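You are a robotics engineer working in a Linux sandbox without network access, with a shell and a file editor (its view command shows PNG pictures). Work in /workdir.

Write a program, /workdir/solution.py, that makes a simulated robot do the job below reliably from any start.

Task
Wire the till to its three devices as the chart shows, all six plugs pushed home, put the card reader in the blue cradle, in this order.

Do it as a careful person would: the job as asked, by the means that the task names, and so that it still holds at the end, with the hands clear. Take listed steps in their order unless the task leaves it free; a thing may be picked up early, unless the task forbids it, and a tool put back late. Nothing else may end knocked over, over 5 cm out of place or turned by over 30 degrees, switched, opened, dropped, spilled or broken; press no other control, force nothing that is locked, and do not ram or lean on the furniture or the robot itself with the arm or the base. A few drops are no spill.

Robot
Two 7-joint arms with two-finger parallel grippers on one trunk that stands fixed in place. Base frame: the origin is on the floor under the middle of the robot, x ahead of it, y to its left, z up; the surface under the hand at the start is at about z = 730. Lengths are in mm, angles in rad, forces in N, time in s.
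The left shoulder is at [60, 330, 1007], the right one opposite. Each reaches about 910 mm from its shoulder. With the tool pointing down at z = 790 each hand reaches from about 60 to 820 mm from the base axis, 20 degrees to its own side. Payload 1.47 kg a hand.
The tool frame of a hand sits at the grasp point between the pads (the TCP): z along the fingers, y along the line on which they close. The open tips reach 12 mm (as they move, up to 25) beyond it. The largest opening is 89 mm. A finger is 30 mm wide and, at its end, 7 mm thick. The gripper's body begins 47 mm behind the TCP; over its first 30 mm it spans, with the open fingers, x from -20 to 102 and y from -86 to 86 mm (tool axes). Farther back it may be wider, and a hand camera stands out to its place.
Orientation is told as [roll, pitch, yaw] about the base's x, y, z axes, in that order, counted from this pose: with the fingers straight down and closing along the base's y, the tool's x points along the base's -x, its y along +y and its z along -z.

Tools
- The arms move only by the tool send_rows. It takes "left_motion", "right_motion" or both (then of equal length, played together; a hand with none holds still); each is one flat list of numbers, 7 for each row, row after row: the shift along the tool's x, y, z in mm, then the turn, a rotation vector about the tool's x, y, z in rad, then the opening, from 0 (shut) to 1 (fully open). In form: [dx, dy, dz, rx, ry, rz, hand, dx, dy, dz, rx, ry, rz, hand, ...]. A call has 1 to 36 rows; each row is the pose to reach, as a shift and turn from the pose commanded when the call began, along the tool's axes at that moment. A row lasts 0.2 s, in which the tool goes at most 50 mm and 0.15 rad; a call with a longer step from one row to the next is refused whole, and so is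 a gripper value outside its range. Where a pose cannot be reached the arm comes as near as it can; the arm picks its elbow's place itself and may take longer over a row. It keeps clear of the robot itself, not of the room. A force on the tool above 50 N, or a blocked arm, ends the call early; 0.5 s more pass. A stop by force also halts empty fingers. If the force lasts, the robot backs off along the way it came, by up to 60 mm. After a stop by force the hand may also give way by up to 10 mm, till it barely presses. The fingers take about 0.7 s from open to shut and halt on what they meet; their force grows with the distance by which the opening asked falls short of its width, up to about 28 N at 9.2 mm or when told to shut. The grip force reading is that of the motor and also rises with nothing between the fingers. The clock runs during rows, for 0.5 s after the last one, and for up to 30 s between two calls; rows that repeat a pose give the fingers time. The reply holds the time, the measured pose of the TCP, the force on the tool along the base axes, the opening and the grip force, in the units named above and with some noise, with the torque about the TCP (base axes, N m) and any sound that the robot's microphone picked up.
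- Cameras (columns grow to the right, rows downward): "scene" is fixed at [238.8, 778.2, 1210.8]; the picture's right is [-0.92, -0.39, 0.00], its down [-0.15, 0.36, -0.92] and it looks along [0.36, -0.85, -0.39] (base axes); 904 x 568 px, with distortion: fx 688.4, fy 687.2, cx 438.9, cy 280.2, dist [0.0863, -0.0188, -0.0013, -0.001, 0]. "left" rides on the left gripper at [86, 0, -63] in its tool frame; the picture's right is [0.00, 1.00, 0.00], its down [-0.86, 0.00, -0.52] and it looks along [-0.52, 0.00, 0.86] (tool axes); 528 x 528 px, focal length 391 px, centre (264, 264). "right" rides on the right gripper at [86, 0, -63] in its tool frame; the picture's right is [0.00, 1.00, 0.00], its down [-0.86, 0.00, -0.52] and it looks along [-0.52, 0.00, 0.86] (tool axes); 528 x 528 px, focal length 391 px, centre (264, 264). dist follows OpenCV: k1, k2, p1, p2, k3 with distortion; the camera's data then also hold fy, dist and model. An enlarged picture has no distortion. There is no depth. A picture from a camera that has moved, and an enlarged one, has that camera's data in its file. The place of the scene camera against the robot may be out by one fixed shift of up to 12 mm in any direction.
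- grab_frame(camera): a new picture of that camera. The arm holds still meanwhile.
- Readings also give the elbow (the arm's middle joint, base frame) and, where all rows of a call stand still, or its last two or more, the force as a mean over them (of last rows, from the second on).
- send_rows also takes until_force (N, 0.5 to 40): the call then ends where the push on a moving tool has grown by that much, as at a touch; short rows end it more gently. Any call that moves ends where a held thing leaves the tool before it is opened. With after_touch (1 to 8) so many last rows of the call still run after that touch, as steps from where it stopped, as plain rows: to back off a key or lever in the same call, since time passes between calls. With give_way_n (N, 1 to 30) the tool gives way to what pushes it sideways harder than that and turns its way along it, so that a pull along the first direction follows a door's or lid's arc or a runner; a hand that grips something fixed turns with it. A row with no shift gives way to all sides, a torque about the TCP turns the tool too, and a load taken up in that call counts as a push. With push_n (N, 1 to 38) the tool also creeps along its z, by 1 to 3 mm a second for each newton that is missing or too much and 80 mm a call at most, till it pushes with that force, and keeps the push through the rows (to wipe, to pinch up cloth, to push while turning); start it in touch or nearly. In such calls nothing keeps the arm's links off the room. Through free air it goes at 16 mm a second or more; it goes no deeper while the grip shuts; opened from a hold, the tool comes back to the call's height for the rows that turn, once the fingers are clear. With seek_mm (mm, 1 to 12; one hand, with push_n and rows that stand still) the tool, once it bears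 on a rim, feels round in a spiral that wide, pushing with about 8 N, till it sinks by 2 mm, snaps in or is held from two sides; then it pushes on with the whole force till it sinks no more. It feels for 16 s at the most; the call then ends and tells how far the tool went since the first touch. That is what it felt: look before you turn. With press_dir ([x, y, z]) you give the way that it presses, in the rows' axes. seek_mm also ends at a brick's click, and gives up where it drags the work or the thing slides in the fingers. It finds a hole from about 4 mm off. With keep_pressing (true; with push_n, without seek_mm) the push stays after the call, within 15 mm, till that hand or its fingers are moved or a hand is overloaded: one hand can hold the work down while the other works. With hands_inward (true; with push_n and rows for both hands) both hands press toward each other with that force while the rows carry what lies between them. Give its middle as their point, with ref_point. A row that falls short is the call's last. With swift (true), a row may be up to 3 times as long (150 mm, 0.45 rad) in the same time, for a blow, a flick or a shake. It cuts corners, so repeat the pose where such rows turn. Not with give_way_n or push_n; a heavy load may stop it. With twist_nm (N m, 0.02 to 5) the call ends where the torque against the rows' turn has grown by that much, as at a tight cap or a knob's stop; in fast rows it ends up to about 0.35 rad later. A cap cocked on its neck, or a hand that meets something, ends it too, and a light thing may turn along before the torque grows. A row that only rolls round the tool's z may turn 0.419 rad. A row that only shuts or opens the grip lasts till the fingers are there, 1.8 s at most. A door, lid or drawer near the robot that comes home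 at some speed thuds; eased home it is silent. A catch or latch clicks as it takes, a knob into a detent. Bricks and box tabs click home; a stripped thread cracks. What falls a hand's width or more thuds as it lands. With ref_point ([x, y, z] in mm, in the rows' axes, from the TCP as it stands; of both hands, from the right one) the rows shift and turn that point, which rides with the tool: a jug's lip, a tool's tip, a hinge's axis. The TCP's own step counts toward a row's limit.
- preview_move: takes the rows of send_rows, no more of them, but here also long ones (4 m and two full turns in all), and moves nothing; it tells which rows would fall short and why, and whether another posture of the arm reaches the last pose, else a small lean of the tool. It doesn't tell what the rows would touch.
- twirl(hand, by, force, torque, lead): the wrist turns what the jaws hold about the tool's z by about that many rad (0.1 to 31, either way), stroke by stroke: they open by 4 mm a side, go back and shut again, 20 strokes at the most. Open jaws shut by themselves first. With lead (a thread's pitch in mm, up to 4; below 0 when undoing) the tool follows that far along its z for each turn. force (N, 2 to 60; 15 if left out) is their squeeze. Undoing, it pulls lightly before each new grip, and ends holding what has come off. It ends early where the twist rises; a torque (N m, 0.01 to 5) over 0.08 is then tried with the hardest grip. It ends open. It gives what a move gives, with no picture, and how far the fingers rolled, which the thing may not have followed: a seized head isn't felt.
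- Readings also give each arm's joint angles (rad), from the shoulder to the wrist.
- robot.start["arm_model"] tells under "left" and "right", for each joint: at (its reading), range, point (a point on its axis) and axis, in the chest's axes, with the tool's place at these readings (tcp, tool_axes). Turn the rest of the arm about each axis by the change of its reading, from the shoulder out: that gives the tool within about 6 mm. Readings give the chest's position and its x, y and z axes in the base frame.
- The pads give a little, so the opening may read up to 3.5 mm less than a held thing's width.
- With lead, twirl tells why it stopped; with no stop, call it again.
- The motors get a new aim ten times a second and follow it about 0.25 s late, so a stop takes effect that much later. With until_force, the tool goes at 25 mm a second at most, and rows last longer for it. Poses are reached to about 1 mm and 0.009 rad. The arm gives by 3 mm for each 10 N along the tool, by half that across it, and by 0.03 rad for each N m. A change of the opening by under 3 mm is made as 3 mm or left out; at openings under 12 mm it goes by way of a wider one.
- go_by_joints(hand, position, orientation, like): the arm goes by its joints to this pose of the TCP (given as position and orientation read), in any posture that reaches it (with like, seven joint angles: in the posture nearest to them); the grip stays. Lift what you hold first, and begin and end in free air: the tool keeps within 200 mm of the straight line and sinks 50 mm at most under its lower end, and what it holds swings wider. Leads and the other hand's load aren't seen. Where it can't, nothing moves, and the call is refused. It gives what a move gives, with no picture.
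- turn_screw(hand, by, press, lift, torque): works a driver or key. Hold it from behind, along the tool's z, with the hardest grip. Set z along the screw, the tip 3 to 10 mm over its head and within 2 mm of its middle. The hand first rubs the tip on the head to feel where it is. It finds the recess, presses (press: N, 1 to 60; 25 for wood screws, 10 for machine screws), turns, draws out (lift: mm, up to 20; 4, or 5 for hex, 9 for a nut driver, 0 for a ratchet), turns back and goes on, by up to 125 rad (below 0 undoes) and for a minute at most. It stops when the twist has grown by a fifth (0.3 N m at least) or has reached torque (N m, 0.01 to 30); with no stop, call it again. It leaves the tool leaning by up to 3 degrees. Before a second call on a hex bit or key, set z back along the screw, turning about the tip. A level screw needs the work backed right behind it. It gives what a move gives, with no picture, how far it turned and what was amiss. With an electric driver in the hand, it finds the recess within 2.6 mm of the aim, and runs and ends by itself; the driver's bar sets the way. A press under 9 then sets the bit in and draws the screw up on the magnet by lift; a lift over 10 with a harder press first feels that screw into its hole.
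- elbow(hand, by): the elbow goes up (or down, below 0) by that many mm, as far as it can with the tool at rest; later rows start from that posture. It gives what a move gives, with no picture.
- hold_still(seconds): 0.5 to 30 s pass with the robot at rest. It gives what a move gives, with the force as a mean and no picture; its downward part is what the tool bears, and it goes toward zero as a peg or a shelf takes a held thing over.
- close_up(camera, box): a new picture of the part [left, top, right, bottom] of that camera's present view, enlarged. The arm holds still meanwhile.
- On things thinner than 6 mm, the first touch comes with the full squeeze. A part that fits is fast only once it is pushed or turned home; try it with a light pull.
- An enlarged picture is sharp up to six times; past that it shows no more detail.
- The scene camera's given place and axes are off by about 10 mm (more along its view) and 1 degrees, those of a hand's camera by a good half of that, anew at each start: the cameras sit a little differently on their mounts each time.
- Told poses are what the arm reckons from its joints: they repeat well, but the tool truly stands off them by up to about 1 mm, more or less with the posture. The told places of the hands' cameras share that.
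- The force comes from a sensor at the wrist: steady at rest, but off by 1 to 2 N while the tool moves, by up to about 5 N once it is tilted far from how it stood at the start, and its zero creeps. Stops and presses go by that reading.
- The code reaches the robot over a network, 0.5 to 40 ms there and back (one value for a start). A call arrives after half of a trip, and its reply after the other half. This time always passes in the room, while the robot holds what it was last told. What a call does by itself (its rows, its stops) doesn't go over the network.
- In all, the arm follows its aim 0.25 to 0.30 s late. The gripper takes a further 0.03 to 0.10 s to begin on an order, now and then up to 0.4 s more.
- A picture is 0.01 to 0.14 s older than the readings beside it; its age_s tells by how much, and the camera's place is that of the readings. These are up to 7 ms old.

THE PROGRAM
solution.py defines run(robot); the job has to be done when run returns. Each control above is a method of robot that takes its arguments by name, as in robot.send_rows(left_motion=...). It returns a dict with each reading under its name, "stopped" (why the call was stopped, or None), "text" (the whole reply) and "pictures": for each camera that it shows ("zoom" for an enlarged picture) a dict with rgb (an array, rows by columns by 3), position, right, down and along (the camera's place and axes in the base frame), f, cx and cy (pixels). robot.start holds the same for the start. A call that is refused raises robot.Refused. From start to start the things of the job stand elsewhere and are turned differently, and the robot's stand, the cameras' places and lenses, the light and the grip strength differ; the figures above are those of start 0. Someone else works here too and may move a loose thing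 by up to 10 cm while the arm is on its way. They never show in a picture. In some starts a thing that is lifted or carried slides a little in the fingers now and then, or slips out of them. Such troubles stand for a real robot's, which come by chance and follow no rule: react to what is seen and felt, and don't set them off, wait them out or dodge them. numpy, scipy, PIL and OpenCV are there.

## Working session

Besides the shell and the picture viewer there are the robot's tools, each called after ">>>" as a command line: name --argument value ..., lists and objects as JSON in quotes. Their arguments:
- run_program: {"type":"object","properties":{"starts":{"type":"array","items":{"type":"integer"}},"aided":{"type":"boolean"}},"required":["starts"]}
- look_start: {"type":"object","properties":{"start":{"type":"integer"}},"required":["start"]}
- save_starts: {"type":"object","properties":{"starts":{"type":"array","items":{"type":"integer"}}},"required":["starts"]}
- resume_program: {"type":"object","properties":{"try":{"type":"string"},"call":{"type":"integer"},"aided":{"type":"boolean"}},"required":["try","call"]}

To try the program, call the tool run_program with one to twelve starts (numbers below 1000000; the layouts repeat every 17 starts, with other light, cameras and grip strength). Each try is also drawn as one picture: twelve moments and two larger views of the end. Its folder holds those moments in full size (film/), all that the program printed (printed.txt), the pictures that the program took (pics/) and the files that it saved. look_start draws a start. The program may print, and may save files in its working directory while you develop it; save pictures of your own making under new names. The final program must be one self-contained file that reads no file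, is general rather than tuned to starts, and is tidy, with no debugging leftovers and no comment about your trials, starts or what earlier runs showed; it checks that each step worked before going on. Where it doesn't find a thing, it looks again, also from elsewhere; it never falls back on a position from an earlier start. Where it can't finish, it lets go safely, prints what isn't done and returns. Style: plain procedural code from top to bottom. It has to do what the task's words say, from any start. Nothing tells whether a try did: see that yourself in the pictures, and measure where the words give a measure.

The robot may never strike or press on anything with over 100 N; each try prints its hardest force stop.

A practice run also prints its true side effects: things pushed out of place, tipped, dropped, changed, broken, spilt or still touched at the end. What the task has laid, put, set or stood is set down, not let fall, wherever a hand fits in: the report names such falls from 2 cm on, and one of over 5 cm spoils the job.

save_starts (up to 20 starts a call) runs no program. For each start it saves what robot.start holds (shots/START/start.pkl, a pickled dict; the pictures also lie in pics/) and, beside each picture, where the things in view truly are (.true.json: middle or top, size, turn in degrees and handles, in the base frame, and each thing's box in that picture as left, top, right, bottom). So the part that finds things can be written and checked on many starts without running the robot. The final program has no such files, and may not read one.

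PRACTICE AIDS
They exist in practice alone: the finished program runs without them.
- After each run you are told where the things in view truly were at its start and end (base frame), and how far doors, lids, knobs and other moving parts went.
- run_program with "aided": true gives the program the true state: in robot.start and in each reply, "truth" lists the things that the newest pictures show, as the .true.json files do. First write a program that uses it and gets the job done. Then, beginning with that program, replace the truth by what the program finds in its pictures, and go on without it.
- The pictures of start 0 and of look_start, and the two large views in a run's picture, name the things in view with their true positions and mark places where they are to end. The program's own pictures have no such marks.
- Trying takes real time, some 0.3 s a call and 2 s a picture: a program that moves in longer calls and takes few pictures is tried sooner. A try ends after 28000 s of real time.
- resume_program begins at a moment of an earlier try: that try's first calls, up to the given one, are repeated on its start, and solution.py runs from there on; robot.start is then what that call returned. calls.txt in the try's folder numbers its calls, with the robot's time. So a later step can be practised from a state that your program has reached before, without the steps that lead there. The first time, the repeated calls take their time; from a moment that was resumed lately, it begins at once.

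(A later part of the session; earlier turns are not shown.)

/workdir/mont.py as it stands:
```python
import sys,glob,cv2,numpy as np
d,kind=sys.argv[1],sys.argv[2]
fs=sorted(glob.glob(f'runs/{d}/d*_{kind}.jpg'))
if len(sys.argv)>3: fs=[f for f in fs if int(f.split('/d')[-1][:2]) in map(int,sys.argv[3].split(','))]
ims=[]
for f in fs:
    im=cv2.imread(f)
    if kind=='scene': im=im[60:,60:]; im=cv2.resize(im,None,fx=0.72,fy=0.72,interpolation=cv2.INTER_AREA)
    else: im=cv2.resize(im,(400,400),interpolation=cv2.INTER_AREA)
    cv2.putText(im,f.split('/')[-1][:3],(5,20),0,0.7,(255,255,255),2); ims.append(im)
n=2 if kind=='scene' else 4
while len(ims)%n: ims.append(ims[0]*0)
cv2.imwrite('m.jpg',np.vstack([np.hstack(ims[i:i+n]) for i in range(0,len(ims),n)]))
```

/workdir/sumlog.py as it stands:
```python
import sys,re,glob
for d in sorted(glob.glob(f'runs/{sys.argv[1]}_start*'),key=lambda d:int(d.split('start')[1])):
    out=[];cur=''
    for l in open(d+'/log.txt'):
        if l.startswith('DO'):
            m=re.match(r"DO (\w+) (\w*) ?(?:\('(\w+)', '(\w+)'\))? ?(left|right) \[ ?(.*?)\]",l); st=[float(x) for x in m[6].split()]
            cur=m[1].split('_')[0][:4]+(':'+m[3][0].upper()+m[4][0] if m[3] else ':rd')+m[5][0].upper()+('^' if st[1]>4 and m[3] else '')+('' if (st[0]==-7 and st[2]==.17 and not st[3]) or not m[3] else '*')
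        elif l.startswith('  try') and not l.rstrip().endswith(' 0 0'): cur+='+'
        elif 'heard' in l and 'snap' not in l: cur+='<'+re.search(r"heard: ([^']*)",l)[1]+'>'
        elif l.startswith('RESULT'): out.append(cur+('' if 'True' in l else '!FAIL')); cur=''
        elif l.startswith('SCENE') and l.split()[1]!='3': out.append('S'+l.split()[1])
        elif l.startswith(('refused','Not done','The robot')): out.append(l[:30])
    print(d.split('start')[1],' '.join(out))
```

>>> run_program --starts '[38,40,42,44,45,47,48,49,50,34,35,46]' --aided true

```text
start 38: the program ran to its end; ended at 948 s after 706 calls; force stops 0; side effects: none; picture: runs/011_start38/film.png
truly, at the start (base frame, mm): blue lead middle [467.0, 110.0, 734.0]; blue plug middle [499.0, 239.0, 737.0], turned -56.0 degrees; blue plug middle [597.0, 88.0, 737.0], turned -57.0 degrees; yellow lead middle [518.0, 62.0, 733.0]; yellow plug middle [622.0, 170.0, 737.0], turned -91.0 degrees; yellow plug middle [619.0, -50.0, 737.0], turned -92.0 degrees; red lead middle [535.0, -360.0, 733.0]; red plug middle [604.0, -247.0, 737.0], turned -74.0 degrees; red plug middle [653.0, -420.0, 737.0], turned -74.0 degrees; card reader middle [563.0, -409.0, 747.0], turned 165.0 degrees; blue cradle top [743.0, -215.0, 760.0], turned -90.0 degrees
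truly, at the end (base frame, mm): blue lead middle [549.0, 182.0, 741.0]; blue plug middle [639.0, 290.0, 754.0], turned -90.0 degrees; blue plug middle [639.0, 75.0, 754.0], turned -90.0 degrees; yellow lead middle [552.0, -207.0, 740.0]; yellow plug middle [641.0, -345.0, 754.0], turned -90.0 degrees; red lead middle [557.0, -104.0, 740.0]; red plug middle [640.0, 0.0, 754.0], turned -90.0 degrees; party balloon pack middle [547.0, -590.0, 787.0], turned -88.0 degrees; party whistle pack middle [547.0, -670.0, 787.0], turned -87.0 degrees; party whistle pack middle [613.0, -590.0, 787.0], turned -88.0 degrees; birthday candle pack middle [547.0, -750.0, 787.0], turned -94.0 degrees; birthday candle pack middle [613.0, -670.0, 787.0], turned -87.0 degrees; card tray middle [580.0, -670.0, 741.0], turned -90.0 degrees
The till is wired and the card reader lies in its cradle.

start 40: the program ran to its end; ended at 755 s after 553 calls; force stops 0; side effects: none; picture: runs/011_start40/film.png
truly, at the start (base frame, mm): blue lead middle [452.0, 562.0, 733.0]; blue plug middle [580.0, 595.0, 737.0], turned -118.0 degrees; blue plug middle [494.0, 437.0, 737.0], turned -118.0 degrees; yellow lead middle [386.0, 138.0, 730.0]; yellow plug middle [440.0, 278.0, 737.0], turned -69.0 degrees; yellow plug middle [520.0, 73.0, 737.0], turned -69.0 degrees; red lead middle [528.0, -6.0, 734.0]; red plug middle [633.0, 87.0, 737.0], turned -94.0 degrees; red plug middle [621.0, -93.0, 737.0], turned -94.0 degrees; card reader middle [594.0, -213.0, 744.0], turned 76.0 degrees; blue cradle top [743.0, 35.0, 760.0], turned -90.0 degrees
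truly, at the end (base frame, mm): blue lead middle [549.0, 433.0, 741.0]; blue plug middle [639.0, 540.0, 754.0], turned -90.0 degrees; blue plug middle [639.0, 325.0, 754.0], turned -91.0 degrees; yellow lead middle [551.0, 40.0, 743.0]; yellow plug middle [641.0, 175.0, 754.0], turned -90.0 degrees; yellow plug middle [641.0, -95.0, 754.0], turned -90.0 degrees; red lead middle [548.0, 135.0, 742.0]; red plug middle [640.0, 250.0, 754.0], turned -90.0 degrees; red plug middle [640.0, 35.0, 754.0], turned -90.0 degrees; card reader middle [741.0, 32.0, 774.0], turned 90.0 degrees; blue cradle top [743.0, 35.0, 760.0], turned -90.0 degrees; birthday candle pack middle [547.0, -500.0, 787.0], turned -94.0 degrees; party whistle pack middle [547.0, -420.0, 787.0], turned -87.0 degrees; party balloon pack middle [547.0, -340.0, 787.0], turned -88.0 degrees; party balloon pack middle [613.0, -500.0, 787.0], turned -94.0 degrees; birthday candle pack middle [613.0, -420.0, 787.0], turned -87.0 degrees
The till is wired and the card reader lies in its cradle.

start 42: the program ran to its end; ended at 730 s after 587 calls; force stops 0; side effects: none; picture: runs/011_start42/film.png
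truly, at the start (base frame, mm): blue lead middle [438.0, 355.0, 733.0]; blue plug middle [532.0, 448.0, 737.0], turned -88.0 degrees; blue plug middle [537.0, 268.0, 737.0], turned -88.0 degrees; yellow lead middle [445.0, 15.0, 733.0]; yellow plug middle [567.0, 104.0, 737.0], turned -101.0 degrees; yellow plug middle [524.0, -112.0, 737.0], turned -101.0 degrees; red lead middle [444.0, -118.0, 734.0]; red plug middle [502.0, -1.0, 737.0], turned -71.0 degrees; red plug middle [567.0, -170.0, 737.0], turned -69.0 degrees; card reader middle [545.0, -368.0, 744.0], turned 55.0 degrees; blue cradle top [743.0, -165.0, 760.0], turned -90.0 degrees
truly, at the end (base frame, mm): blue lead middle [549.0, 233.0, 741.0]; blue plug middle [639.0, 340.0, 754.0], turned -90.0 degrees; blue plug middle [639.0, 125.0, 754.0], turned -90.0 degrees; yellow lead middle [551.0, -159.0, 742.0]; red lead middle [549.0, -58.0, 740.0]; red plug middle [640.0, 50.0, 754.0], turned -90.0 degrees; party balloon pack middle [547.0, -540.0, 787.0], turned -88.0 degrees; party whistle pack middle [547.0, -620.0, 787.0], turned -87.0 degrees; birthday candle pack middle [547.0, -700.0, 787.0], turned -94.0 degrees; party whistle pack middle [613.0, -540.0, 787.0], turned -88.0 degrees; birthday candle pack middle [613.0, -620.0, 787.0], turned -87.0 degrees; card tray middle [580.0, -620.0, 741.0], turned -90.0 degrees; party balloon pack middle [613.0, -700.0, 787.0], turned -94.0 degrees
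The till is wired and the card reader lies in its cradle.

start 44: the program ran to its end; ended at 2806 s after 1750 calls; force stops 0; side effects: none; picture: runs/011_start44/film.png
truly, at the start (base frame, mm): blue lead middle [443.0, 329.0, 733.0]; blue plug middle [526.0, 433.0, 737.0], turned -81.0 degrees; blue plug middle [553.0, 255.0, 737.0], turned -81.0 degrees; yellow lead middle [433.0, 34.0, 733.0]; yellow plug middle [489.0, 173.0, 737.0], turned -69.0 degrees; yellow plug middle [567.0, -33.0, 737.0], turned -69.0 degrees; red lead middle [552.0, -213.0, 733.0]; red plug middle [580.0, -88.0, 737.0], turned -53.0 degrees; red plug middle [689.0, -231.0, 737.0], turned -53.0 degrees; card reader middle [599.0, -381.0, 744.0], turned 144.0 degrees; blue cradle top [743.0, -165.0, 760.0], turned -90.0 degrees
truly, at the end (base frame, mm): blue lead middle [549.0, 233.0, 741.0]; blue plug middle [639.0, 340.0, 754.0], turned -90.0 degrees; blue plug middle [639.0, 125.0, 754.0], turned -90.0 degrees; yellow lead middle [552.0, -159.0, 740.0]; yellow plug middle [641.0, -25.0, 754.0], turned -90.0 degrees; yellow plug middle [641.0, -295.0, 754.0], turned -90.0 degrees; red lead middle [548.0, -51.0, 741.0]; red plug middle [640.0, 50.0, 754.0], turned -90.0 degrees; red plug middle [640.0, -165.0, 754.0], turned -90.0 degrees; card reader middle [637.0, -419.0, 744.0], turned 120.0 degrees; blue cradle top [743.0, -165.0, 760.0], turned -90.0 degrees; party balloon pack middle [547.0, -540.0, 787.0], turned -88.0 degrees; tomato price ticket middle [479.0, 675.0, 757.0], turned -90.0 degrees; party whistle pack middle [547.0, -620.0, 787.0], turned -87.0 degrees; birthday candle pack middle [547.0, -700.0, 787.0], turned -94.0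 degrees; party whistle pack middle [613.0, -540.0, 787.0], turned -88.0 degrees
Not done: the card reader is not in its cradle.

start 45: the program ran to its end; ended at 1392 s after 1026 calls; force stops 0; side effects: none; picture: runs/011_start45/film.png
truly, at the start (base frame, mm): blue lead middle [653.0, 305.0, 733.0]; blue plug middle [755.0, 388.0, 737.0], turned -94.0 degrees; blue plug middle [744.0, 209.0, 737.0], turned -94.0 degrees; yellow lead middle [508.0, 29.0, 733.0]; yellow plug middle [635.0, 108.0, 737.0], turned -105.0 degrees; yellow plug middle [577.0, -104.0, 737.0], turned -105.0 degrees; red lead middle [570.0, -352.0, 733.0]; red plug middle [650.0, -247.0, 737.0], turned -80.0 degrees; red plug middle [680.0, -424.0, 737.0], turned -80.0 degrees; card reader middle [571.0, -388.0, 747.0], turned -96.0 degrees; blue cradle top [793.0, -215.0, 760.0], turned -90.0 degrees
truly, at the end (base frame, mm): blue lead middle [599.0, 183.0, 740.0]; blue plug middle [689.0, 290.0, 754.0], turned -90.0 degrees; blue plug middle [689.0, 75.0, 754.0], turned -90.0 degrees; yellow lead middle [603.0, -205.0, 740.0]; yellow plug middle [691.0, -75.0, 754.0], turned -89.0 degrees; yellow plug middle [691.0, -345.0, 754.0], turned -90.0 degrees; red lead middle [605.0, -111.0, 742.0]; red plug middle [689.0, 0.0, 754.0], turned -89.0 degrees; red plug middle [689.0, -215.0, 755.0], turned -90.0 degrees; card reader middle [792.0, -214.0, 774.0], turned 90.0 degrees; blue cradle top [793.0, -215.0, 760.0], turned -90.0 degrees; tomato price ticket middle [529.0, 625.0, 757.0], turned -90.0 degrees; party balloon pack middle [597.0, -590.0, 787.0], turned -88.0 degrees; breadcrumb price ticket middle [529.0, 700.0, 757.0], turned -90.0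 degrees; ticket holder middle [530.0, 700.0, 738.0], turned -90.0 degrees; party whistle pack middle [597.0, -670.0, 787.0], turned -87.0 degrees
The till is wired and the card reader lies in its cradle.

start 47: the program ran to its end; ended at 914 s after 684 calls; force stops 0; side effects: none; picture: runs/011_start47/film.png
truly, at the start (base frame, mm): blue lead middle [500.0, 355.0, 733.0]; blue plug middle [622.0, 408.0, 737.0], turned -109.0 degrees; blue plug middle [562.0, 238.0, 737.0], turned -109.0 degrees; yellow lead middle [611.0, 60.0, 733.0]; yellow plug middle [646.0, 202.0, 737.0], turned -62.0 degrees; yellow plug middle [749.0, 8.0, 737.0], turned -62.0 degrees; red lead middle [521.0, -92.0, 733.0]; red plug middle [577.0, 28.0, 737.0], turned -68.0 degrees; red plug middle [645.0, -139.0, 737.0], turned -68.0 degrees; card reader middle [610.0, -276.0, 744.0], turned 50.0 degrees; blue cradle top [793.0, -65.0, 760.0], turned -90.0 degrees; party balloon pack middle [597.0, -440.0, 787.0], turned -88.0 degrees; party whistle pack middle [663.0, -440.0, 787.0], turned -88.0 degrees
truly, at the end (base frame, mm): blue lead middle [599.0, 333.0, 740.0]; blue plug middle [689.0, 440.0, 754.0], turned -90.0 degrees; blue plug middle [689.0, 225.0, 754.0], turned -90.0 degrees; yellow lead middle [603.0, -61.0, 741.0]; yellow plug middle [691.0, 75.0, 754.0], turned -90.0 degrees; yellow plug middle [691.0, -195.0, 754.0], turned -90.0 degrees; red lead middle [599.0, 41.0, 739.0]; red plug middle [690.0, 150.0, 754.0], turned -90.0 degrees; red plug middle [689.0, -65.0, 752.0], turned -90.0 degrees; card reader middle [623.0, -66.0, 761.0], turned 90.0 degrees; blue cradle top [793.0, -65.0, 760.0], turned -90.0 degrees; party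 whistle pack middle [597.0, -520.0, 787.0], turned -87.0 degrees; birthday candle pack middle [597.0, -600.0, 787.0], turned -94.0 degrees; party balloon pack middle [597.0, -440.0, 787.0], turned -88.0 degrees; birthday candle pack middle [663.0, -520.0, 787.0], turned -87.0 degrees; tomato price ticket middle [529.0, 775.0, 757.0], turned -90.0 degrees
Not done: the red plug is not home in the cradle.
Not done: the card reader is not in its cradle.

start 48: the program ran to its end; ended at 1057 s after 784 calls; force stops 0; side effects: none; picture: runs/011_start48/film.png
truly, at the start (base frame, mm): blue lead middle [556.0, 421.0, 733.0]; blue plug middle [660.0, 504.0, 737.0], turned -94.0 degrees; blue plug middle [646.0, 324.0, 737.0], turned -94.0 degrees; yellow lead middle [614.0, 12.0, 733.0]; yellow plug middle [665.0, 153.0, 737.0], turned -67.0 degrees; yellow plug middle [751.0, -50.0, 737.0], turned -67.0 degrees; red lead middle [509.0, -44.0, 733.0]; red plug middle [582.0, 67.0, 738.0], turned -76.0 degrees; red plug middle [624.0, -108.0, 737.0], turned -76.0 degrees; card reader middle [510.0, -302.0, 744.0], turned -12.0 degrees; blue cradle top [793.0, -115.0, 760.0], turned -90.0 degrees; party balloon pack middle [597.0, -490.0, 787.0], turned -88.0 degrees
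truly, at the end (base frame, mm): blue lead middle [599.0, 282.0, 741.0]; blue plug middle [689.0, 390.0, 754.0], turned -90.0 degrees; blue plug middle [689.0, 175.0, 754.0], turned -90.0 degrees; yellow lead middle [601.0, -110.0, 741.0]; yellow plug middle [691.0, 25.0, 754.0], turned -90.0 degrees; yellow plug middle [691.0, -245.0, 754.0], turned -90.0 degrees; red lead middle [600.0, -8.0, 739.0]; red plug middle [690.0, 100.0, 754.0], turned -90.0 degrees; red plug middle [689.0, -115.0, 752.0], turned -90.0 degrees; card reader middle [624.0, -114.0, 761.0], turned 90.0 degrees; blue cradle top [793.0, -115.0, 760.0], turned -90.0 degrees; party balloon pack middle [597.0, -490.0, 787.0], turned -88.0 degrees; party whistle pack middle [597.0, -570.0, 787.0], turned -87.0 degrees; birthday candle pack middle [597.0, -650.0, 787.0], turned -94.0 degrees; tomato price ticket middle [529.0, 725.0, 757.0], turned -90.0 degrees; party whistle pack middle [663.0, -490.0, 787.0], turned -88.0 degrees
Not done: the red plug is not home in the cradle.
Not done: the card reader is not in its cradle.

start 49: the program ran to its end; ended at 848 s after 653 calls; force stops 0; side effects: none; picture: runs/011_start49/film.png
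truly, at the start (base frame, mm): blue lead middle [622.0, 312.0, 733.0]; blue plug middle [642.0, 442.0, 737.0], turned -51.0 degrees; blue plug middle [754.0, 302.0, 737.0], turned -52.0 degrees; yellow lead middle [549.0, 248.0, 734.0]; yellow plug middle [689.0, 277.0, 738.0], turned -131.0 degrees; yellow plug middle [567.0, 94.0, 737.0], turned -126.0 degrees; red lead middle [520.0, -128.0, 733.0]; red plug middle [619.0, -39.0, 737.0], turned -91.0 degrees; red plug middle [615.0, -219.0, 737.0], turned -91.0 degrees; card reader middle [576.0, -293.0, 744.0], turned -111.0 degrees; blue cradle top [793.0, -115.0, 760.0], turned -90.0 degrees; tomato price ticket middle [529.0, 725.0, 757.0], turned -90.0 degrees; breadcrumb price ticket middle [529.0, 800.0, 757.0], turned -90.0 degrees; ticket holder middle [530.0, 800.0, 738.0], turned -90.0 degrees
truly, at the end (base frame, mm): blue lead middle [599.0, 283.0, 741.0]; blue plug middle [689.0, 390.0, 754.0], turned -90.0 degrees; blue plug middle [689.0, 175.0, 754.0], turned -91.0 degrees; yellow lead middle [601.0, -109.0, 742.0]; yellow plug middle [691.0, 25.0, 754.0], turned -90.0 degrees; yellow plug middle [691.0, -245.0, 754.0], turned -90.0 degrees; red lead middle [599.0, -8.0, 740.0]; red plug middle [690.0, 100.0, 754.0], turned -90.0 degrees; red plug middle [690.0, -115.0, 754.0], turned -90.0 degrees; card reader middle [792.0, -115.0, 774.0], turned 90.0 degrees; blue cradle top [793.0, -115.0, 760.0], turned -90.0 degrees; party balloon pack middle [597.0, -490.0, 787.0], turned -88.0 degrees; party whistle pack middle [597.0, -570.0, 787.0], turned -87.0 degrees; birthday candle pack middle [597.0, -650.0, 787.0], turned -94.0 degrees; party whistle pack middle [663.0, -490.0, 787.0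], turned -88.0 degrees
The till is wired and the card reader lies in its cradle.

start 50: the program ran to its end; ended at 1024 s after 728 calls; force stops 0; side effects: none; picture: runs/011_start50/film.png
truly, at the start (base frame, mm): blue lead middle [559.0, 290.0, 733.0]; blue plug middle [671.0, 361.0, 737.0], turned -101.0 degrees; blue plug middle [636.0, 184.0, 737.0], turned -101.0 degrees; yellow lead middle [498.0, -146.0, 734.0]; yellow plug middle [605.0, -38.0, 737.0], turned -89.0 degrees; yellow plug middle [595.0, -258.0, 737.0], turned -92.0 degrees; red lead middle [501.0, -278.0, 733.0]; red plug middle [584.0, -179.0, 737.0], turned -82.0 degrees; red plug middle [612.0, -356.0, 737.0], turned -85.0 degrees; card reader middle [629.0, -432.0, 744.0], turned -89.0 degrees; blue cradle top [793.0, -265.0, 760.0], turned -90.0 degrees
truly, at the end (base frame, mm): blue lead middle [599.0, 133.0, 740.0]; blue plug middle [689.0, 240.0, 754.0], turned -90.0 degrees; blue plug middle [689.0, 25.0, 754.0], turned -90.0 degrees; yellow lead middle [602.0, -259.0, 739.0]; yellow plug middle [691.0, -125.0, 754.0], turned -90.0 degrees; yellow plug middle [692.0, -395.0, 754.0], turned -90.0 degrees; red lead middle [600.0, -158.0, 741.0]; red plug middle [690.0, -50.0, 754.0], turned -90.0 degrees; red plug middle [690.0, -265.0, 754.0], turned -90.0 degrees; card reader middle [793.0, -265.0, 774.0], turned 90.0 degrees; blue cradle top [793.0, -265.0, 760.0], turned -90.0 degrees; tomato price ticket middle [529.0, 575.0, 757.0], turned -90.0 degrees; breadcrumb price ticket middle [529.0, 650.0, 757.0], turned -90.0 degrees; ticket holder middle [530.0, 650.0, 738.0], turned -90.0 degrees; party balloon pack middle [597.0, -640.0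, 787.0], turned -88.0 degrees; party whistle pack middle [597.0, -720.0, 787.0], turned -87.0 degrees
The till is wired and the card reader lies in its cradle.

start 34: the program ran to its end; ended at 946 s after 748 calls; force stops 0; side effects: none; picture: runs/011_start34/film.png
truly, at the start (base frame, mm): blue lead middle [467.0, 225.0, 733.0]; blue plug middle [561.0, 318.0, 737.0], turned -88.0 degrees; blue plug middle [566.0, 138.0, 737.0], turned -88.0 degrees; yellow lead middle [422.0, 53.0, 734.0]; yellow plug middle [501.0, 181.0, 738.0], turned -79.0 degrees; yellow plug middle [544.0, -35.0, 737.0], turned -79.0 degrees; red lead middle [442.0, -166.0, 733.0]; red plug middle [568.0, -125.0, 737.0], turned -115.0 degrees; red plug middle [491.0, -288.0, 737.0], turned -115.0 degrees; card reader middle [613.0, -397.0, 744.0], turned -63.0 degrees; blue cradle top [743.0, -165.0, 760.0], turned -90.0 degrees
truly, at the end (base frame, mm): blue lead middle [549.0, 232.0, 740.0]; blue plug middle [639.0, 340.0, 754.0], turned -89.0 degrees; blue plug middle [639.0, 125.0, 754.0], turned -90.0 degrees; yellow lead middle [551.0, -146.0, 741.0]; yellow plug middle [641.0, -25.0, 754.0], turned -90.0 degrees; yellow plug middle [639.0, -294.0, 754.0], turned -94.0 degrees; red lead middle [548.0, -58.0, 743.0]; red plug middle [640.0, 50.0, 754.0], turned -90.0 degrees; red plug middle [639.0, -165.0, 755.0], turned -90.0 degrees; card reader middle [742.0, -165.0, 774.0], turned -90.0 degrees; blue cradle top [743.0, -165.0, 760.0], turned -90.0 degrees; party balloon pack middle [547.0, -540.0, 787.0], turned -88.0 degrees; party whistle pack middle [547.0, -620.0, 787.0], turned -87.0 degrees; birthday candle pack middle [547.0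, -700.0, 787.0], turned -94.0 degrees; party whistle pack middle [613.0, -540.0, 787.0], turned -88.0 degrees; birthday candle pack middle [613.0, -620.0, 787.0], turned -87.0 degrees
The till is wired and the card reader lies in its cradle.

start 35: the program ran to its end; ended at 741 s after 590 calls; force stops 0; side effects: none; picture: runs/011_start35/film.png
truly, at the start (base frame, mm): blue lead middle [409.0, 279.0, 733.0]; blue plug middle [538.0, 309.0, 737.0], turned -120.0 degrees; blue plug middle [448.0, 153.0, 737.0], turned -120.0 degrees; yellow lead middle [546.0, 57.0, 733.0]; yellow plug middle [676.0, 131.0, 737.0], turned -108.0 degrees; yellow plug middle [609.0, -79.0, 737.0], turned -108.0 degrees; red lead middle [509.0, -243.0, 733.0]; red plug middle [618.0, -168.0, 737.0], turned -98.0 degrees; red plug middle [592.0, -346.0, 737.0], turned -98.0 degrees; card reader middle [585.0, -506.0, 744.0], turned 123.0 degrees; blue cradle top [743.0, -265.0, 760.0], turned -90.0 degrees
truly, at the end (base frame, mm): blue lead middle [549.0, 133.0, 741.0]; blue plug middle [639.0, 240.0, 754.0], turned -90.0 degrees; blue plug middle [639.0, 25.0, 754.0], turned -90.0 degrees; yellow lead middle [551.0, -259.0, 741.0]; yellow plug middle [641.0, -125.0, 754.0], turned -90.0 degrees; yellow plug middle [641.0, -395.0, 754.0], turned -90.0 degrees; red lead middle [549.0, -158.0, 740.0]; red plug middle [640.0, -50.0, 754.0], turned -90.0 degrees; red plug middle [640.0, -265.0, 754.0], turned -90.0 degrees; card reader middle [742.0, -265.0, 774.0], turned -90.0 degrees; blue cradle top [743.0, -265.0, 760.0], turned -90.0 degrees; party balloon pack middle [547.0, -640.0, 787.0], turned -88.0 degrees; party whistle pack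 middle [547.0, -720.0, 787.0], turned -87.0 degrees; party whistle pack middle [613.0, -640.0, 787.0], turned -88.0 degrees
The till is wired and the card reader lies in its cradle.

start 46: the program ran to its end; ended at 727 s after 589 calls; force stops 0; side effects: none; picture: runs/011_start46/film.png
truly, at the start (base frame, mm): blue lead middle [538.0, 393.0, 733.0]; blue plug middle [641.0, 476.0, 737.0], turned -94.0 degrees; blue plug middle [627.0, 296.0, 737.0], turned -94.0 degrees; yellow lead middle [414.0, 37.0, 733.0]; yellow plug middle [537.0, 123.0, 737.0], turned -102.0 degrees; yellow plug middle [490.0, -92.0, 737.0], turned -102.0 degrees; red lead middle [495.0, -154.0, 733.0]; red plug middle [586.0, -63.0, 737.0], turned -86.0 degrees; red plug middle [598.0, -242.0, 737.0], turned -86.0 degrees; card reader middle [502.0, -353.0, 744.0], turned 61.0 degrees; blue cradle top [743.0, -115.0, 760.0], turned -90.0 degrees; party balloon pack middle [547.0, -490.0, 787.0], turned -88.0 degrees
truly, at the end (base frame, mm): blue lead middle [549.0, 283.0, 741.0]; blue plug middle [639.0, 390.0, 754.0], turned -90.0 degrees; blue plug middle [639.0, 175.0, 754.0], turned -90.0 degrees; yellow lead middle [551.0, -109.0, 742.0]; yellow plug middle [641.0, 25.0, 754.0], turned -90.0 degrees; yellow plug middle [641.0, -245.0, 754.0], turned -90.0 degrees; red lead middle [549.0, -5.0, 740.0]; red plug middle [640.0, 100.0, 754.0], turned -90.0 degrees; red plug middle [640.0, -115.0, 754.0], turned -90.0 degrees; card reader middle [741.0, -116.0, 774.0], turned 90.0 degrees; blue cradle top [743.0, -115.0, 760.0], turned -90.0 degrees; party balloon pack middle [547.0, -490.0, 787.0], turned -88.0 degrees; party whistle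 pack middle [547.0, -570.0, 787.0], turned -87.0 degrees; birthday candle pack middle [547.0, -650.0, 787.0], turned -94.0 degrees; party whistle pack middle [613.0, -490.0, 787.0], turned -88.0 degrees; birthday candle pack middle [613.0, -570.0, 787.0], turned -87.0 degrees
The till is wired and the card reader lies in its cradle.
```

```bash
cd /workdir && python sumlog.py 011 && grep -n -A45 "DO cradle_reader" runs/011_start47/log.txt | sed -n 1,50p | cut -c1-260
```

```text
34 shif:YsL shif:RtR shif:YtL^* inse:BtL inse:BpL inse:YtR inse:YsR shif:RtL^*!FAIL shif:RcR inse:RtR* inse:YtR inse:RcR crad:rdR
35 shif:YsL inse:RtR shif:YsL inse:RcR inse:YtR inse:YsR inse:BtR inse:BpL crad:rdR!FAIL crad:rdR
38 shif:rdR shif:YsL shif:BtL shif:RcR shif:rdR inse:BpL inse:RtR inse:RcR inse:YtL inse:BtR inse:YsR crad:rdR!FAIL crad:rdR
40 shif:YsL^* shif:RtR inse:RcR inse:RtL inse:YtL inse:YsR inse:BtL inse:BpL crad:rdL
42 shif:rdR shif:YsL shif:BtL inse:BpL inse:RcR inse:RtL inse:YtR inse:YsR inse:BtL crad:rdR
44 shif:rdR!FAIL shif:YsL pull:RcR* inse:YtL inse:RtL inse:RcR inse:YsR shif:BtL inse:BpL inse:BtL shif:rdR shif:rdR shif:rdR shif:rdR shif:rdR shif:rdR shif:rdR shif:rdR shif:rdR shif:rdR shif:rdR shif:rdR shif:rdR shif:rdR shif:rdR shif:rdR shif:rdR shif:rdR shif:rdR shif:rdR shif:rdR shif:rdR shif:rdR shif:rdR shif:rdR shif:rdR shif:rdR shif:rdR shif:rdR shif:rdR shif:rdR shif:rdR shif:rdR shif:rdR shif:rdR Not done: the card reader is n
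45 shif:rdR!FAIL shif:rdR shif:YsL pull:BpL* pull:BtL* shif:RcR inse:RtR inse:YtR shif:YsR^* pull:RcR* inse:BtL inse:BpL pull:RcR* inse:YsR shif:RcR shif:RcR shif:RcR shif:RcR shif:RcR shif:RcR shif:RcR inse:RcR crad:rdR
46 shif:YtR shif:RtL inse:RcR shif:YsR^* inse:RtL inse:YtL inse:YsR inse:BtL inse:BpL crad:rdR
47 shif:rdR shif:RtL inse:RcR inse:BpL inse:YtL inse:BtL pull:YsR* inse:YsR inse:RtL crad:rdR!FAIL S9 S9 S9 Not done: the red plug is not  Not done: the card reader is n
48 shif:RtL* pull:YsR* shif:YsL^* inse:YtL inse:RtL inse:RcR inse:YsR shif:BtL inse:BpL inse:BtL crad:rdR!FAIL crad:rdR!FAIL crad:rdR!FAIL S9 S9 S9 Not done: the red plug is not  Not done: the card reader is n
49 shif:rdR shif:RtL shif:YsR shif:YtL inse:RcR shif:YsL inse:RtL inse:YtL inse:YsR inse:BtL* inse:BpL crad:rdR
50 shif:rdR shif:YsR inse:YtR shif:BtL inse:BpL inse:BtR shif:RcR shif:RcR inse:RcR shif:RtL shif:YsR^* refused right [ 533. -176. 105 inse:RtL inse:YsR crad:rdR
727:DO cradle_reader   right [-0.   11.49  0.48  1.  ] [ 619. -321.  744.]  call 537
728-   660 r go_b [520.4, -295.9, 955.5] [0.0, -0.48, -0.522] F[0.7, 0.4, -0.7] w88.7 j3,7 0.009,-2.061   
729-   661 r send [574.4, -294.6, 847.6] [0.0, -0.48, -0.531] F[0.8, 0.0, -0.6] w88.7 j3,7 -0.009,-1.752   
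730-  truth card reader [0.4 0.2 0.1] 0.3 [617.0, -321.0, 744.0] 0 0.67
731-  reaim [-1.3  0.5  0. ] 0.01
732-   664 r send [582.6, -300.7, 825.1] [-0.005, -0.477, -0.536] F[0.4, 0.4, -0.2] w80.0 j3,7 -0.033,-1.696   
733-   664 r send [595.4, -306.9, 799.7] [0.002, -0.482, -0.539] F[0.7, 0.8, -0.6] w80.0 j3,7 -0.077,-1.614   
734-   666 r send [605.8, -314.4, 772.9] [0.002, -0.482, -0.539] F[0.6, 0.6, -0.7] w80.0 j3,7 -0.119,-1.55 {'until_force': 4.0}  
735-   668 r send [609.4, -315.8, 768.2] [-0.006, -0.477, -0.527] F[0.7, 0.7, -0.4] w80.0 j3,7 -0.112,-1.571 {'until_force': 4.0}  
736-   669 r send [609.1, -315.3, 768.7] [-0.004, -0.477, -0.527] F[0.6, 0.6, -0.3] w56.1 j3,7 -0.112,-1.571   
737-   671 r send [608.6, -315.5, 805.0] [-0.005, -0.475, -0.527] F[0.7, 0.6, -2.4] w56.1 j3,7 -0.037,-1.71 {'until_force': 5.5}  
738-   682 r send [619.5, -64.5, 807.1] [-0.002, -0.473, 0.005] F[1.0, 0.5, -2.6] w56.1 j3,7 0.211,-1.916 {'until_force': 5.5}  
739-  reader in hand [ 0.2  0.  -0.2] [ 0.001 -0.001  0.   ] 0.28
740-   684 r send [619.4, -64.9, 798.7] [-0.002, -0.475, 0.005] F[0.7, 0.0, -1.8] w56.1 j3,7 0.197,-1.892 {'until_force': 4.0} stopped in row 4 (right hand): the force on the tool changed by as much as was asked; the commanded pose now l 
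741-   685 r send [618.9, -64.7, 799.2] [-0.002, -0.475, 0.005] F[0.9, 0.2, -0.4] w79.7 j3,7 0.197,-1.892   
742-   687 r send [609.8, -64.9, 816.8] [-0.002, -0.475, 0.003] F[0.4, 0.7, -0.4] w79.7 j3,7 0.225,-1.915 {'until_force': 8.0}  
743-   688 r send [586.8, -64.8, 861.0] [-0.002, -0.475, 0.005] F[1.1, 0.5, -0.7] w79.7 j3,7 0.3,-1.991   
744-RESULT False
745-   689 r send [539.5, -65.0, 955.7] [-0.002, -0.475, 0.005] F[0.6, 0.2, -0.6] w88.3 j3,7 0.422,-2.211   
746-   691 r go_b [534.8, -181.1, 1049.9] [-0.002, -0.003, 0.002] F[0.9, 0.1, -0.9] w88.3 j3,7 0.325,-2.822   
747-   691 r send [534.5, -179.4, 1050.7] [-0.003, -0.002, 0.004] F[1.0, 0.4, -0.4] w88.3 j3,7 0.326,-2.819   
748-   695 r go_b [534.9, 23.7, 1050.3] [-0.001, -0.002, -0.002] F[0.8, 0.2, -0.5] w88.3 j3,7 0.024,-2.492   
749-   696 r send [534.5, 25.8, 1050.4] [-0.001, -0.002, -0.002] F[0.9, 0.2, -0.4] w88.3 j3,7 0.024,-2.489   
750-   700 r go_b [320.7, -519.4, 1061.4] [0.0, 0.0, -1.031] F[0.9, -0.1, -0.5] w88.3 j3,7 -0.178,-2.642   
751-   701 r send [319.5, -520.3, 1058.6] [0.002, 0.0, -1.031] F[1.0, 0.5, -0.7] w88.3 j3,7 -0.182,-2.646   
752-   704 l go_b [535.0, 409.2, 1050.2] [0.005, 0.0, 0.0] F[-0.5, -0.2, -0.7] w88.7 j3,7 1.845,-2.704   
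753-   705 l send [534.3, 409.7, 1050.7] [-0.003, -0.002, 0.002] F[-0.1, 0.4, -0.1] w88.7 j3,7 1.85,-2.705   
754-  seated? ('blue', 'printer') [2.29 0.55 0.07] [ 0.007 -0.003  0.014] 0.95
755-  seated? ('blue', 'till') [ 2.2  -0.47  0.05] [ 0.001  0.015 -0.   ] 0.95
756-  seated? ('red', 'till') [ 2.54  0.6  -0.07] [0.033 0.015 0.022] 0.95
757-  seated? ('red', 'cradle') [ 0.76 -0.14  0.08] [-0.001  0.005 -0.017] 0.3
758-  seated? ('yellow', 'till') [ 2.55  0.09 -0.11] [0.038 0.002 0.033] 0.95
759-  seated? ('yellow', 'scanner') [ 2.39 -0.22 -0.1 ] [-0.01   0.003 -0.002] 0.9
760-   710 l go_b [319.8, 520.1, 1060.1] [0.003, 0.0, 1.03] F[0.0, -0.3, -0.4] w88.7 j3,7 -0.176,-2.646   
761-   710 l send [319.9, 520.1, 1060.2] [0.002, 0.0, 1.028] F[0.2, -0.3, -0.4] w88.7 j3,7 -0.176,-2.646   
762-   713 r go_b [596.6, -66.2, 955.5] [0.002, -0.129, 0.0] F[0.8, 0.4, -0.7] w88.3 j3,7 -0.007,-2.635   
763-   715 r send [616.3, -64.4, 913.1] [0.002, -0.124, 0.0] F[1.2, 0.4, -0.6] w88.3 j3,7 -0.002,-2.646   
764-  seated? ('red', 'cradle') [-0.5  -2.16  0.29] [0.071 0.071 0.201] 0.4
765-reader [626.6 -61.  744.3] -3.05 0.64 0.23
766-reader [626.6 -70.2 744.3] 3.06 0.66 0.26
767-   720 r send [594.5, -63.6, 954.7] [0.002, -0.124, 0.0] F[0.8, 0.4, -1.0] w88.3 j3,7 0.01,-2.628   
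768-   722 r go_b [540.7, -290.4, 1050.5] [0.003, 0.0, 0.0] F[1.0, 0.3, -0.7] w88.3 j3,7 -0.106,-3.063   
769-   722 r send [539.9, -290.6, 1049.6] [0.002, 0.002, 0.002] F[1.1, 0.7, -0.8] w88.3 j3,7 -0.106,-3.063   
770-   725 r go_b [540.3, -131.6, 1050.5] [0.0, 0.004, -0.002] F[1.0, 0.6, -0.5] w88.3 j3,7 0.237,-2.724   
771-   727 r send [539.6, -129.5, 1049.5] [0.002, -0.005, 0.0] F[1.1, 0.6, -0.5] w88.3 j3,7 0.239,-2.721   
772-   730 r go_b [540.3, 3.6, 1050.9] [0.0, -0.001, -0.004] F[0.8, 0.2, -0.5] w88.3 j3,7 -0.016,-2.534   
```

```bash
cd /workdir && grep -n -A30 "DO cradle_reader" runs/011_start48/log.txt | sed -n 1,24p | cut -c1-260; grep -n -E "^DO|^RESULT|^reader|truth card" runs/011_start44/log.txt | tail -42 | head -24 | cut -c1-200
```

```text
780:DO cradle_reader   right [-0.   11.48  0.33  1.  ] [ 510. -302.  744.]  call 576
781-   704 r go_b [466.3, -266.6, 955.5] [0.0, -0.333, -1.778] F[1.0, -1.5, -0.2] w88.8 j3,7 0.213,-0.939   
782-   705 r send [518.8, -267.0, 851.9] [-0.002, -0.33, -1.789] F[1.0, -0.7, 0.0] w88.8 j3,7 0.187,-0.843   
783-  truth card reader [ 0.1 -0.1 -0.2] -0.0 [510.0, -302.0, 744.0] 0 0.67
784-  reaim [-0.4  0.2  0. ] 0.0
785-   708 r send [515.6, -274.8, 828.6] [0.0, -0.328, -1.778] F[1.1, -1.1, -0.1] w79.6 j3,7 0.176,-0.834   
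786-   708 r send [514.5, -284.2, 799.9] [0.0, -0.328, -1.778] F[1.1, -0.9, -0.2] w79.6 j3,7 0.157,-0.812   
787-   710 r send [512.0, -293.7, 773.8] [0.0, -0.328, -1.778] F[0.9, -1.3, 0.1] w79.6 j3,7 0.136,-0.789 {'until_force': 4.0}  
788-   712 r send [510.9, -294.5, 766.9] [-0.005, -0.335, -1.786] F[0.7, -0.9, -0.1] w79.6 j3,7 0.131,-0.773 {'until_force': 4.0}  
789-   713 r send [510.9, -294.4, 766.9] [-0.005, -0.335, -1.786] F[1.0, -1.1, 0.2] w56.0 j3,7 0.131,-0.773   
790-   715 r send [511.1, -294.6, 804.5] [-0.005, -0.335, -1.786] F[1.1, -1.7, -1.8] w56.0 j3,7 0.15,-0.826 {'until_force': 5.5}  
791-   724 r send [618.8, -116.2, 804.5] [-0.004, -0.344, -0.007] F[1.1, -1.7, -2.3] w56.0 j3,7 0.435,-2.154 {'until_force': 5.5}  
792-  reader in hand [ 0.5 -0.1 -0.1] [-0.     0.003 -0.   ] 0.37
793-   727 r send [619.7, -115.7, 823.1] [-0.005, -0.342, 0.0] F[0.4, -1.4, -2.7] w56.0 j3,7 0.469,-2.204 {'until_force': 5.5}  
794-   734 r send [784.7, -116.4, 823.4] [-0.005, -0.333, -0.005] F[0.8, -1.6, -2.3] w56.0 j3,7 0.456,-2.515 {'until_force': 5.5}  
795-  reader in hand [ 0.3 -0.2 -0.2] [ 0.    -0.003 -0.001] 0.28
796-   736 r send [784.6, -117.0, 828.4] [-0.005, -0.333, -0.005] F[0.9, -1.5, -2.4] w56.0 j3,7 0.459,-2.517 {'until_force': 5.5}  
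797-   745 r send [560.1, -116.6, 829.0] [-0.005, -0.333, -0.005] F[0.9, -1.7, -2.6] w56.0 j3,7 0.508,-2.145 {'until_force': 5.5}  
798-   749 r send [560.5, -116.5, 771.2] [-0.004, -0.337, -0.007] F[0.8, -2.0, -0.4] w56.0 j3,7 0.372,-1.96 {'until_force': 4.0} stopped in row 14 (right hand): the force on the tool changed by as much as was asked; the commanded pose now  
799-   750 r send [560.5, -116.4, 771.3] [-0.004, -0.337, -0.007] F[0.8, -1.6, -0.7] w79.6 j3,7 0.372,-1.96   
800-   751 r send [553.3, -116.5, 789.0] [-0.004, -0.335, -0.007] F[0.9, -1.4, -0.7] w79.6 j3,7 0.415,-2.002 {'until_force': 8.0}  
801-   752 r send [536.7, -116.6, 836.1] [-0.006, -0.335, -0.007] F[0.8, -1.9, -0.9] w79.6 j3,7 0.534,-2.14   
802-RESULT False
803-   753 r send [477.1, -116.3, 955.2] [-0.004, -0.339, -0.007] F[0.6, -1.7, -0.8] w88.4 j3,7 0.637,-2.564   
1739:  truth card reader [ 0.2  0.4 -1.2] -0.1 [638.0, -419.0, 744.0] 0 0.64
1754:RESULT True
1770:reader [ 637.8 -419.5  743. ] -2.61 0.86 0.58
1774:DO shift_reader   right [-0.   11.68  0.    1.  ] [ 638. -420.  743.] [ 638. -419.  742.] call 1422
1779:  truth card reader [-0.2  1.2 -0.9] 0.2 [638.0, -419.0, 744.0] 0 0.65
1794:RESULT True
1810:reader [ 639.5 -421.6  742.9] -2.62 0.87 0.58
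1814:DO shift_reader   right [-0.   11.63  0.    1.  ] [ 640. -422.  743.] [ 638. -419.  742.] call 1456
1819:  truth card reader [ 0.1  0.4 -1.2] 0.2 [639.0, -420.0, 744.0] 0 0.64
1834:RESULT True
1850:reader [ 638.6 -420.1  742.7] -2.62 0.87 0.59
1854:DO shift_reader   right [-0.  11.4  0.   1. ] [ 639. -420.  743.] [ 638. -419.  742.] call 1490
1859:  truth card reader [ 0.5  0.5 -1.3] -0.2 [638.0, -419.0, 744.0] 0 0.64
1874:RESULT True
1890:reader [ 638.8 -419.9  742.7] -2.62 0.88 0.57
1894:DO shift_reader   right [-0.  11.4  0.   1. ] [ 639. -420.  743.] [ 638. -419.  742.] call 1524
1899:  truth card reader [ 0.1  0.9 -1.3] -0.6 [638.0, -419.0, 744.0] 0 0.65
1914:RESULT True
1930:reader [ 637.8 -420.2  742.7] -2.62 0.88 0.59
1934:DO shift_reader   right [-0.   11.42  0.    1.  ] [ 638. -420.  743.] [ 638. -419.  742.] call 1558
1939:  truth card reader [ 0.5  0.4 -1.2] -0.9 [637.0, -419.0, 744.0] 0 0.64
1954:RESULT True
1970:reader [ 638.7 -420.2  742.8] -2.62 0.88 0.58
1974:DO shift_reader   right [-0.   11.49  0.    1.  ] [ 639. -420.  743.] [ 638. -419.  742.] call 1592
```

```bash
cd /workdir && grep -E "reader in hand|^RESULT False|in cradle|lowered" runs/011_start{35,38,34,40,42,45,46,49,50}/log.txt | cut -c10-110; ls runs/011_start47/pics | tail -80 | head -30 | tr '\n' ' '; grep -n "grab\|close" runs/011_start47/calls.txt | sed -n '/^53[0-9]\|^54[0-9]\|^55[0-9]/p' | cut -c1-100
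```

```text
start35/log.txt:RESULT False
start35/log.txt:  reader in hand [ 0.  -0.3 -0.5] [ 0.001 -0.01   0.   ] 0.44
start35/log.txt:  reader in hand [ 0.3 -0.1 -0.5] [ 0.    0.01 -0.  ] 0.46
start35/log.txt:  lowered [ 0.4  0.  -0.5]
start35/log.txt:  in cradle? [ 0.  -0.1 -0.2] [ 0.003 -0.     1.   ]
start38/log.txt:  reader in hand [ 0.6  0.1 -0.2] [-0.001 -0.006 -0.002] 0.42
start38/log.txt:  reader in hand [ 0.  -0.  -0.4] [-0.002  0.017 -0.   ] 0.28
start38/log.txt:RESULT False
start38/log.txt:  reader in hand [1.7 0.1 0.4] [ 0.    -0.032  0.   ] 0.32
start38/log.txt:  reader in hand [ 0.4  0.  -0. ] [-0.001 -0.007 -0.   ] 0.34
start38/log.txt:  lowered [-0.2  0.4 -1.5]
start38/log.txt:  in cradle? [-3.5  0.8 -0. ] [0.002 0.002 1.   ]
start34/log.txt:RESULT False
start34/log.txt:  reader in hand [ 0.8  0.1 -0.7] [-0.    -0.006 -0.002] 0.44
start34/log.txt:  reader in hand [ 0.4  0.  -0.3] [0.001 0.001 0.   ] 0.36
start34/log.txt:  lowered [ 0.8  0.2 -0. ]
start34/log.txt:  in cradle? [ 0.1 -0.1 -0. ] [0. 0. 1.]
start40/log.txt:  reader in hand [ 0.4  0.2 -0.2] [0.    0.004 0.   ] 0.39
start40/log.txt:  reader in hand [ 0.1  0.  -0. ] [ 0.     0.    -0.001] 0.32
start40/log.txt:  lowered [ 1.4 -0.6  0.7]
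start40/log.txt:  in cradle? [ 0.6 -0.   0. ] [ 0. -0.  1.]
start42/log.txt:  reader in hand [ 0.5  0.4 -0.3] [ 0.     0.008 -0.   ] 0.47
start42/log.txt:  reader in hand [ 0.6  0.1 -0.7] [ 0.001 -0.009 -0.002] 0.44
start42/log.txt:  lowered [0.8 0.  0.1]
start42/log.txt:  in cradle? [ 0.3 -0.1 -0.1] [0.013 0.    1.   ]
start45/log.txt:RESULT False
start45/log.txt:  reader in hand [ 0.2  0.1 -0.6] [ 0.002  0.013 -0.   ] 0.45
start45/log.txt:  reader in hand [ 0.1 -0.   0. ] [ 0.    -0.002 -0.   ] 0.33
start45/log.txt:  lowered [ 0.5  0.5 -0. ]
start45/log.txt:  in cradle? [ 0.3  0.5 -0. ] [0.005 0.002 1.   ]
start46/log.txt:  reader in hand [ 0.1 -0.1 -0.3] [ 0.     0.009 -0.   ] 0.45
start46/log.txt:  reader in hand [ 0.7 -0.2 -0.6] [ 0.  0. -0.] 0.46
start46/log.txt:  lowered [ 0.4 -0.1 -0.8]
start46/log.txt:  in cradle? [-1.3 -1.6  0. ] [0.005 0.    1.   ]
start49/log.txt:  reader in hand [-0.2 -0.1 -0.4] [-0.001  0.004  0.001] 0.43
start49/log.txt:  reader in hand [ 0.2 -0.2 -0.6] [ 0.    -0.005 -0.003] 0.35
start49/log.txt:  lowered [-0.1  0.2  0.4]
start49/log.txt:  in cradle? [-0.1  0.1 -0.1] [0. 0. 1.]
start50/log.txt:  reader in hand [ 0.6 -0.2 -0.9] [-0.     0.015  0.   ] 0.44
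start50/log.txt:  reader in hand [ 0.1 -0.  -0.5] [-0.    -0.001  0.   ] 0.46
start50/log.txt:  lowered [0.5 0.2 0. ]
start50/log.txt:  in cradle? [ 0.4  0.  -0. ] [ 0.003 -0.     1.   ]
502_zoom.json 502_zoom.png 507_right.json 507_right.png 512_right.json 512_right.png 518_left.json 518_left.png 522_left.json 522_left.png 535_zoom.json 535_zoom.png 568_zoom.json 568_zoom.png 574_left.json 574_left.png 578_left.json 578_left.png 584_right.json 584_right.png 588_right.json 588_right.png 598_right.json 598_right.png 607_right.json 607_right.png 611_right.json 611_right.png 617_left.json 617_left.png 531:531 649.7 s grab_frame
537:537 655.5 s grab_frame
541:541 662.1 s grab_frame
550:550 682.7 s grab_frame
559:559 692.4 s grab_frame
```

```bash
cd /workdir && python mont.py 011_start34 scene && grep -E "^DO|RESULT|heard|seated\?.*yellow', 'scanner" runs/011_start34/log.txt | cut -c1-200 | tail -42
```

```text
RESULT True
DO shift_plug red ('red', 'till') right [-7.    1.2   0.17  0.  ] [ 569. -127.  738.] [511. -12. 737.] call 83
RESULT True
DO shift_plug yellow ('yellow', 'till') left [0.  5.7 0.  0. ] [492. 156. 738.] [556.  78. 737.] call 116
RESULT True
DO insert_plug blue ('blue', 'till') left [-7.    1.2   0.17  0.  ] [567. 136. 738.]  call 147
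   256 l send [630.1, 124.9, 775.4] [-0.005, -0.157, 0.002] F[-9.1, 0.2, 0.2] w18.9 j3,7 0.028,-2.69   ['heard: snap']
RESULT True
DO insert_plug blue ('blue', 'printer') left [-7.    1.2   0.17  0.  ] [562. 317. 738.]  call 212
   329 l send [629.0, 339.9, 775.2] [-0.009, -0.157, 0.016] F[-8.5, -0.3, -0.2] w19.2 j3,7 0.38,-2.894   ['heard: snap']
RESULT True
DO insert_plug yellow ('yellow', 'till') right [-7.    1.2   0.17  0.  ] [558.  76. 737.]  call 277
   404 r send [628.9, -25.1, 775.4] [-0.009, -0.15, 0.007] F[-8.6, 0.5, -1.0] w18.9 j3,7 0.007,-2.539   ['heard: snap']
RESULT True
DO insert_plug yellow ('yellow', 'scanner') right [-7.    1.2   0.17  0.  ] [ 467. -165.  737.]  call 343
   483 r send [629.8, -295.5, 775.7] [0.005, -0.169, 0.007] F[-8.9, 0.9, 0.0] w18.9 j3,7 0.243,-2.908   ['heard: snap']
  seated? ('yellow', 'scanner') [ 1.93 -0.13 -0.94] [-0.013 -0.013 -0.   ] 1.0
RESULT True
  seated? ('yellow', 'scanner') [ 2.66 -1.38 -0.22] [-0.026  0.005 -0.008] 1.0
DO shift_plug red ('red', 'till') left [0.  5.7 0.  0. ] [542. -76. 738.] [509. -12. 737.] call 410
RESULT False
   534 l send [468.1, -53.1, 954.7] [0.0, 0.005, -0.138] F[0.2, -0.1, -0.2] w88.8 j3,7 0.091,-2.508   ['heard: pop']
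  seated? ('yellow', 'scanner') [ 0.46  0.63 -0.2 ] [ 0.009  0.007 -0.065] 0.95
DO shift_plug red ('red', 'cradle') right [-7.    1.2   0.17  0.  ] [ 494. -289.  737.] [ 554. -162.  737.] call 445
RESULT True
  seated? ('yellow', 'scanner') [ 0.34  1.05 -0.37] [-0.    -0.002 -0.082] 0.95
  seated? ('yellow', 'scanner') [ 0.6   0.42 -0.14] [ 0.007  0.003 -0.071] 0.95
DO insert_plug red ('red', 'till') right [-7.    1.2   0.33  0.  ] [535. -53. 737.]  call 496
   680 r send [625.9, 49.9, 777.5] [0.009, -0.307, -0.005] F[-8.6, 1.9, -1.2] w14.7 j3,7 0.12,-2.19   ['heard: snap']
RESULT True
  seated? ('yellow', 'scanner') [ 0.91  0.27 -0.17] [ 0.008  0.    -0.058] 0.9
DO insert_plug yellow ('yellow', 'till') right [-7.    1.2   0.17  0.  ] [546. -83. 738.]  call 563
   757 r send [629.3, -25.1, 774.7] [-0.005, -0.16, 0.003] F[-8.8, 1.3, -1.0] w18.9 j3,7 -0.054,-2.571   ['heard: snap']
RESULT True
  seated? ('yellow', 'scanner') [ 0.56  0.08 -0.1 ] [ 0.004  0.002 -0.065] 0.95
DO insert_plug red ('red', 'cradle') right [-7.    1.2   0.17  0.  ] [ 563. -161.  737.]  call 632
   830 r send [631.8, -165.1, 776.7] [-0.007, -0.146, 0.0] F[-9.0, 0.9, -0.6] w14.7 j3,7 0.138,-2.686   ['heard: snap']
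RESULT True
  seated? ('yellow', 'scanner') [ 0.58  0.22 -0.17] [ 0.004 -0.001 -0.058] 0.95
DO cradle_reader   right [ 0.   11.76  0.33  0.  ] [ 615. -399.  744.]  call 700
RESULT True
  seated? ('yellow', 'scanner') [ 0.64  0.04 -0.12] [ 0.005  0.001 -0.054] 0.95
```

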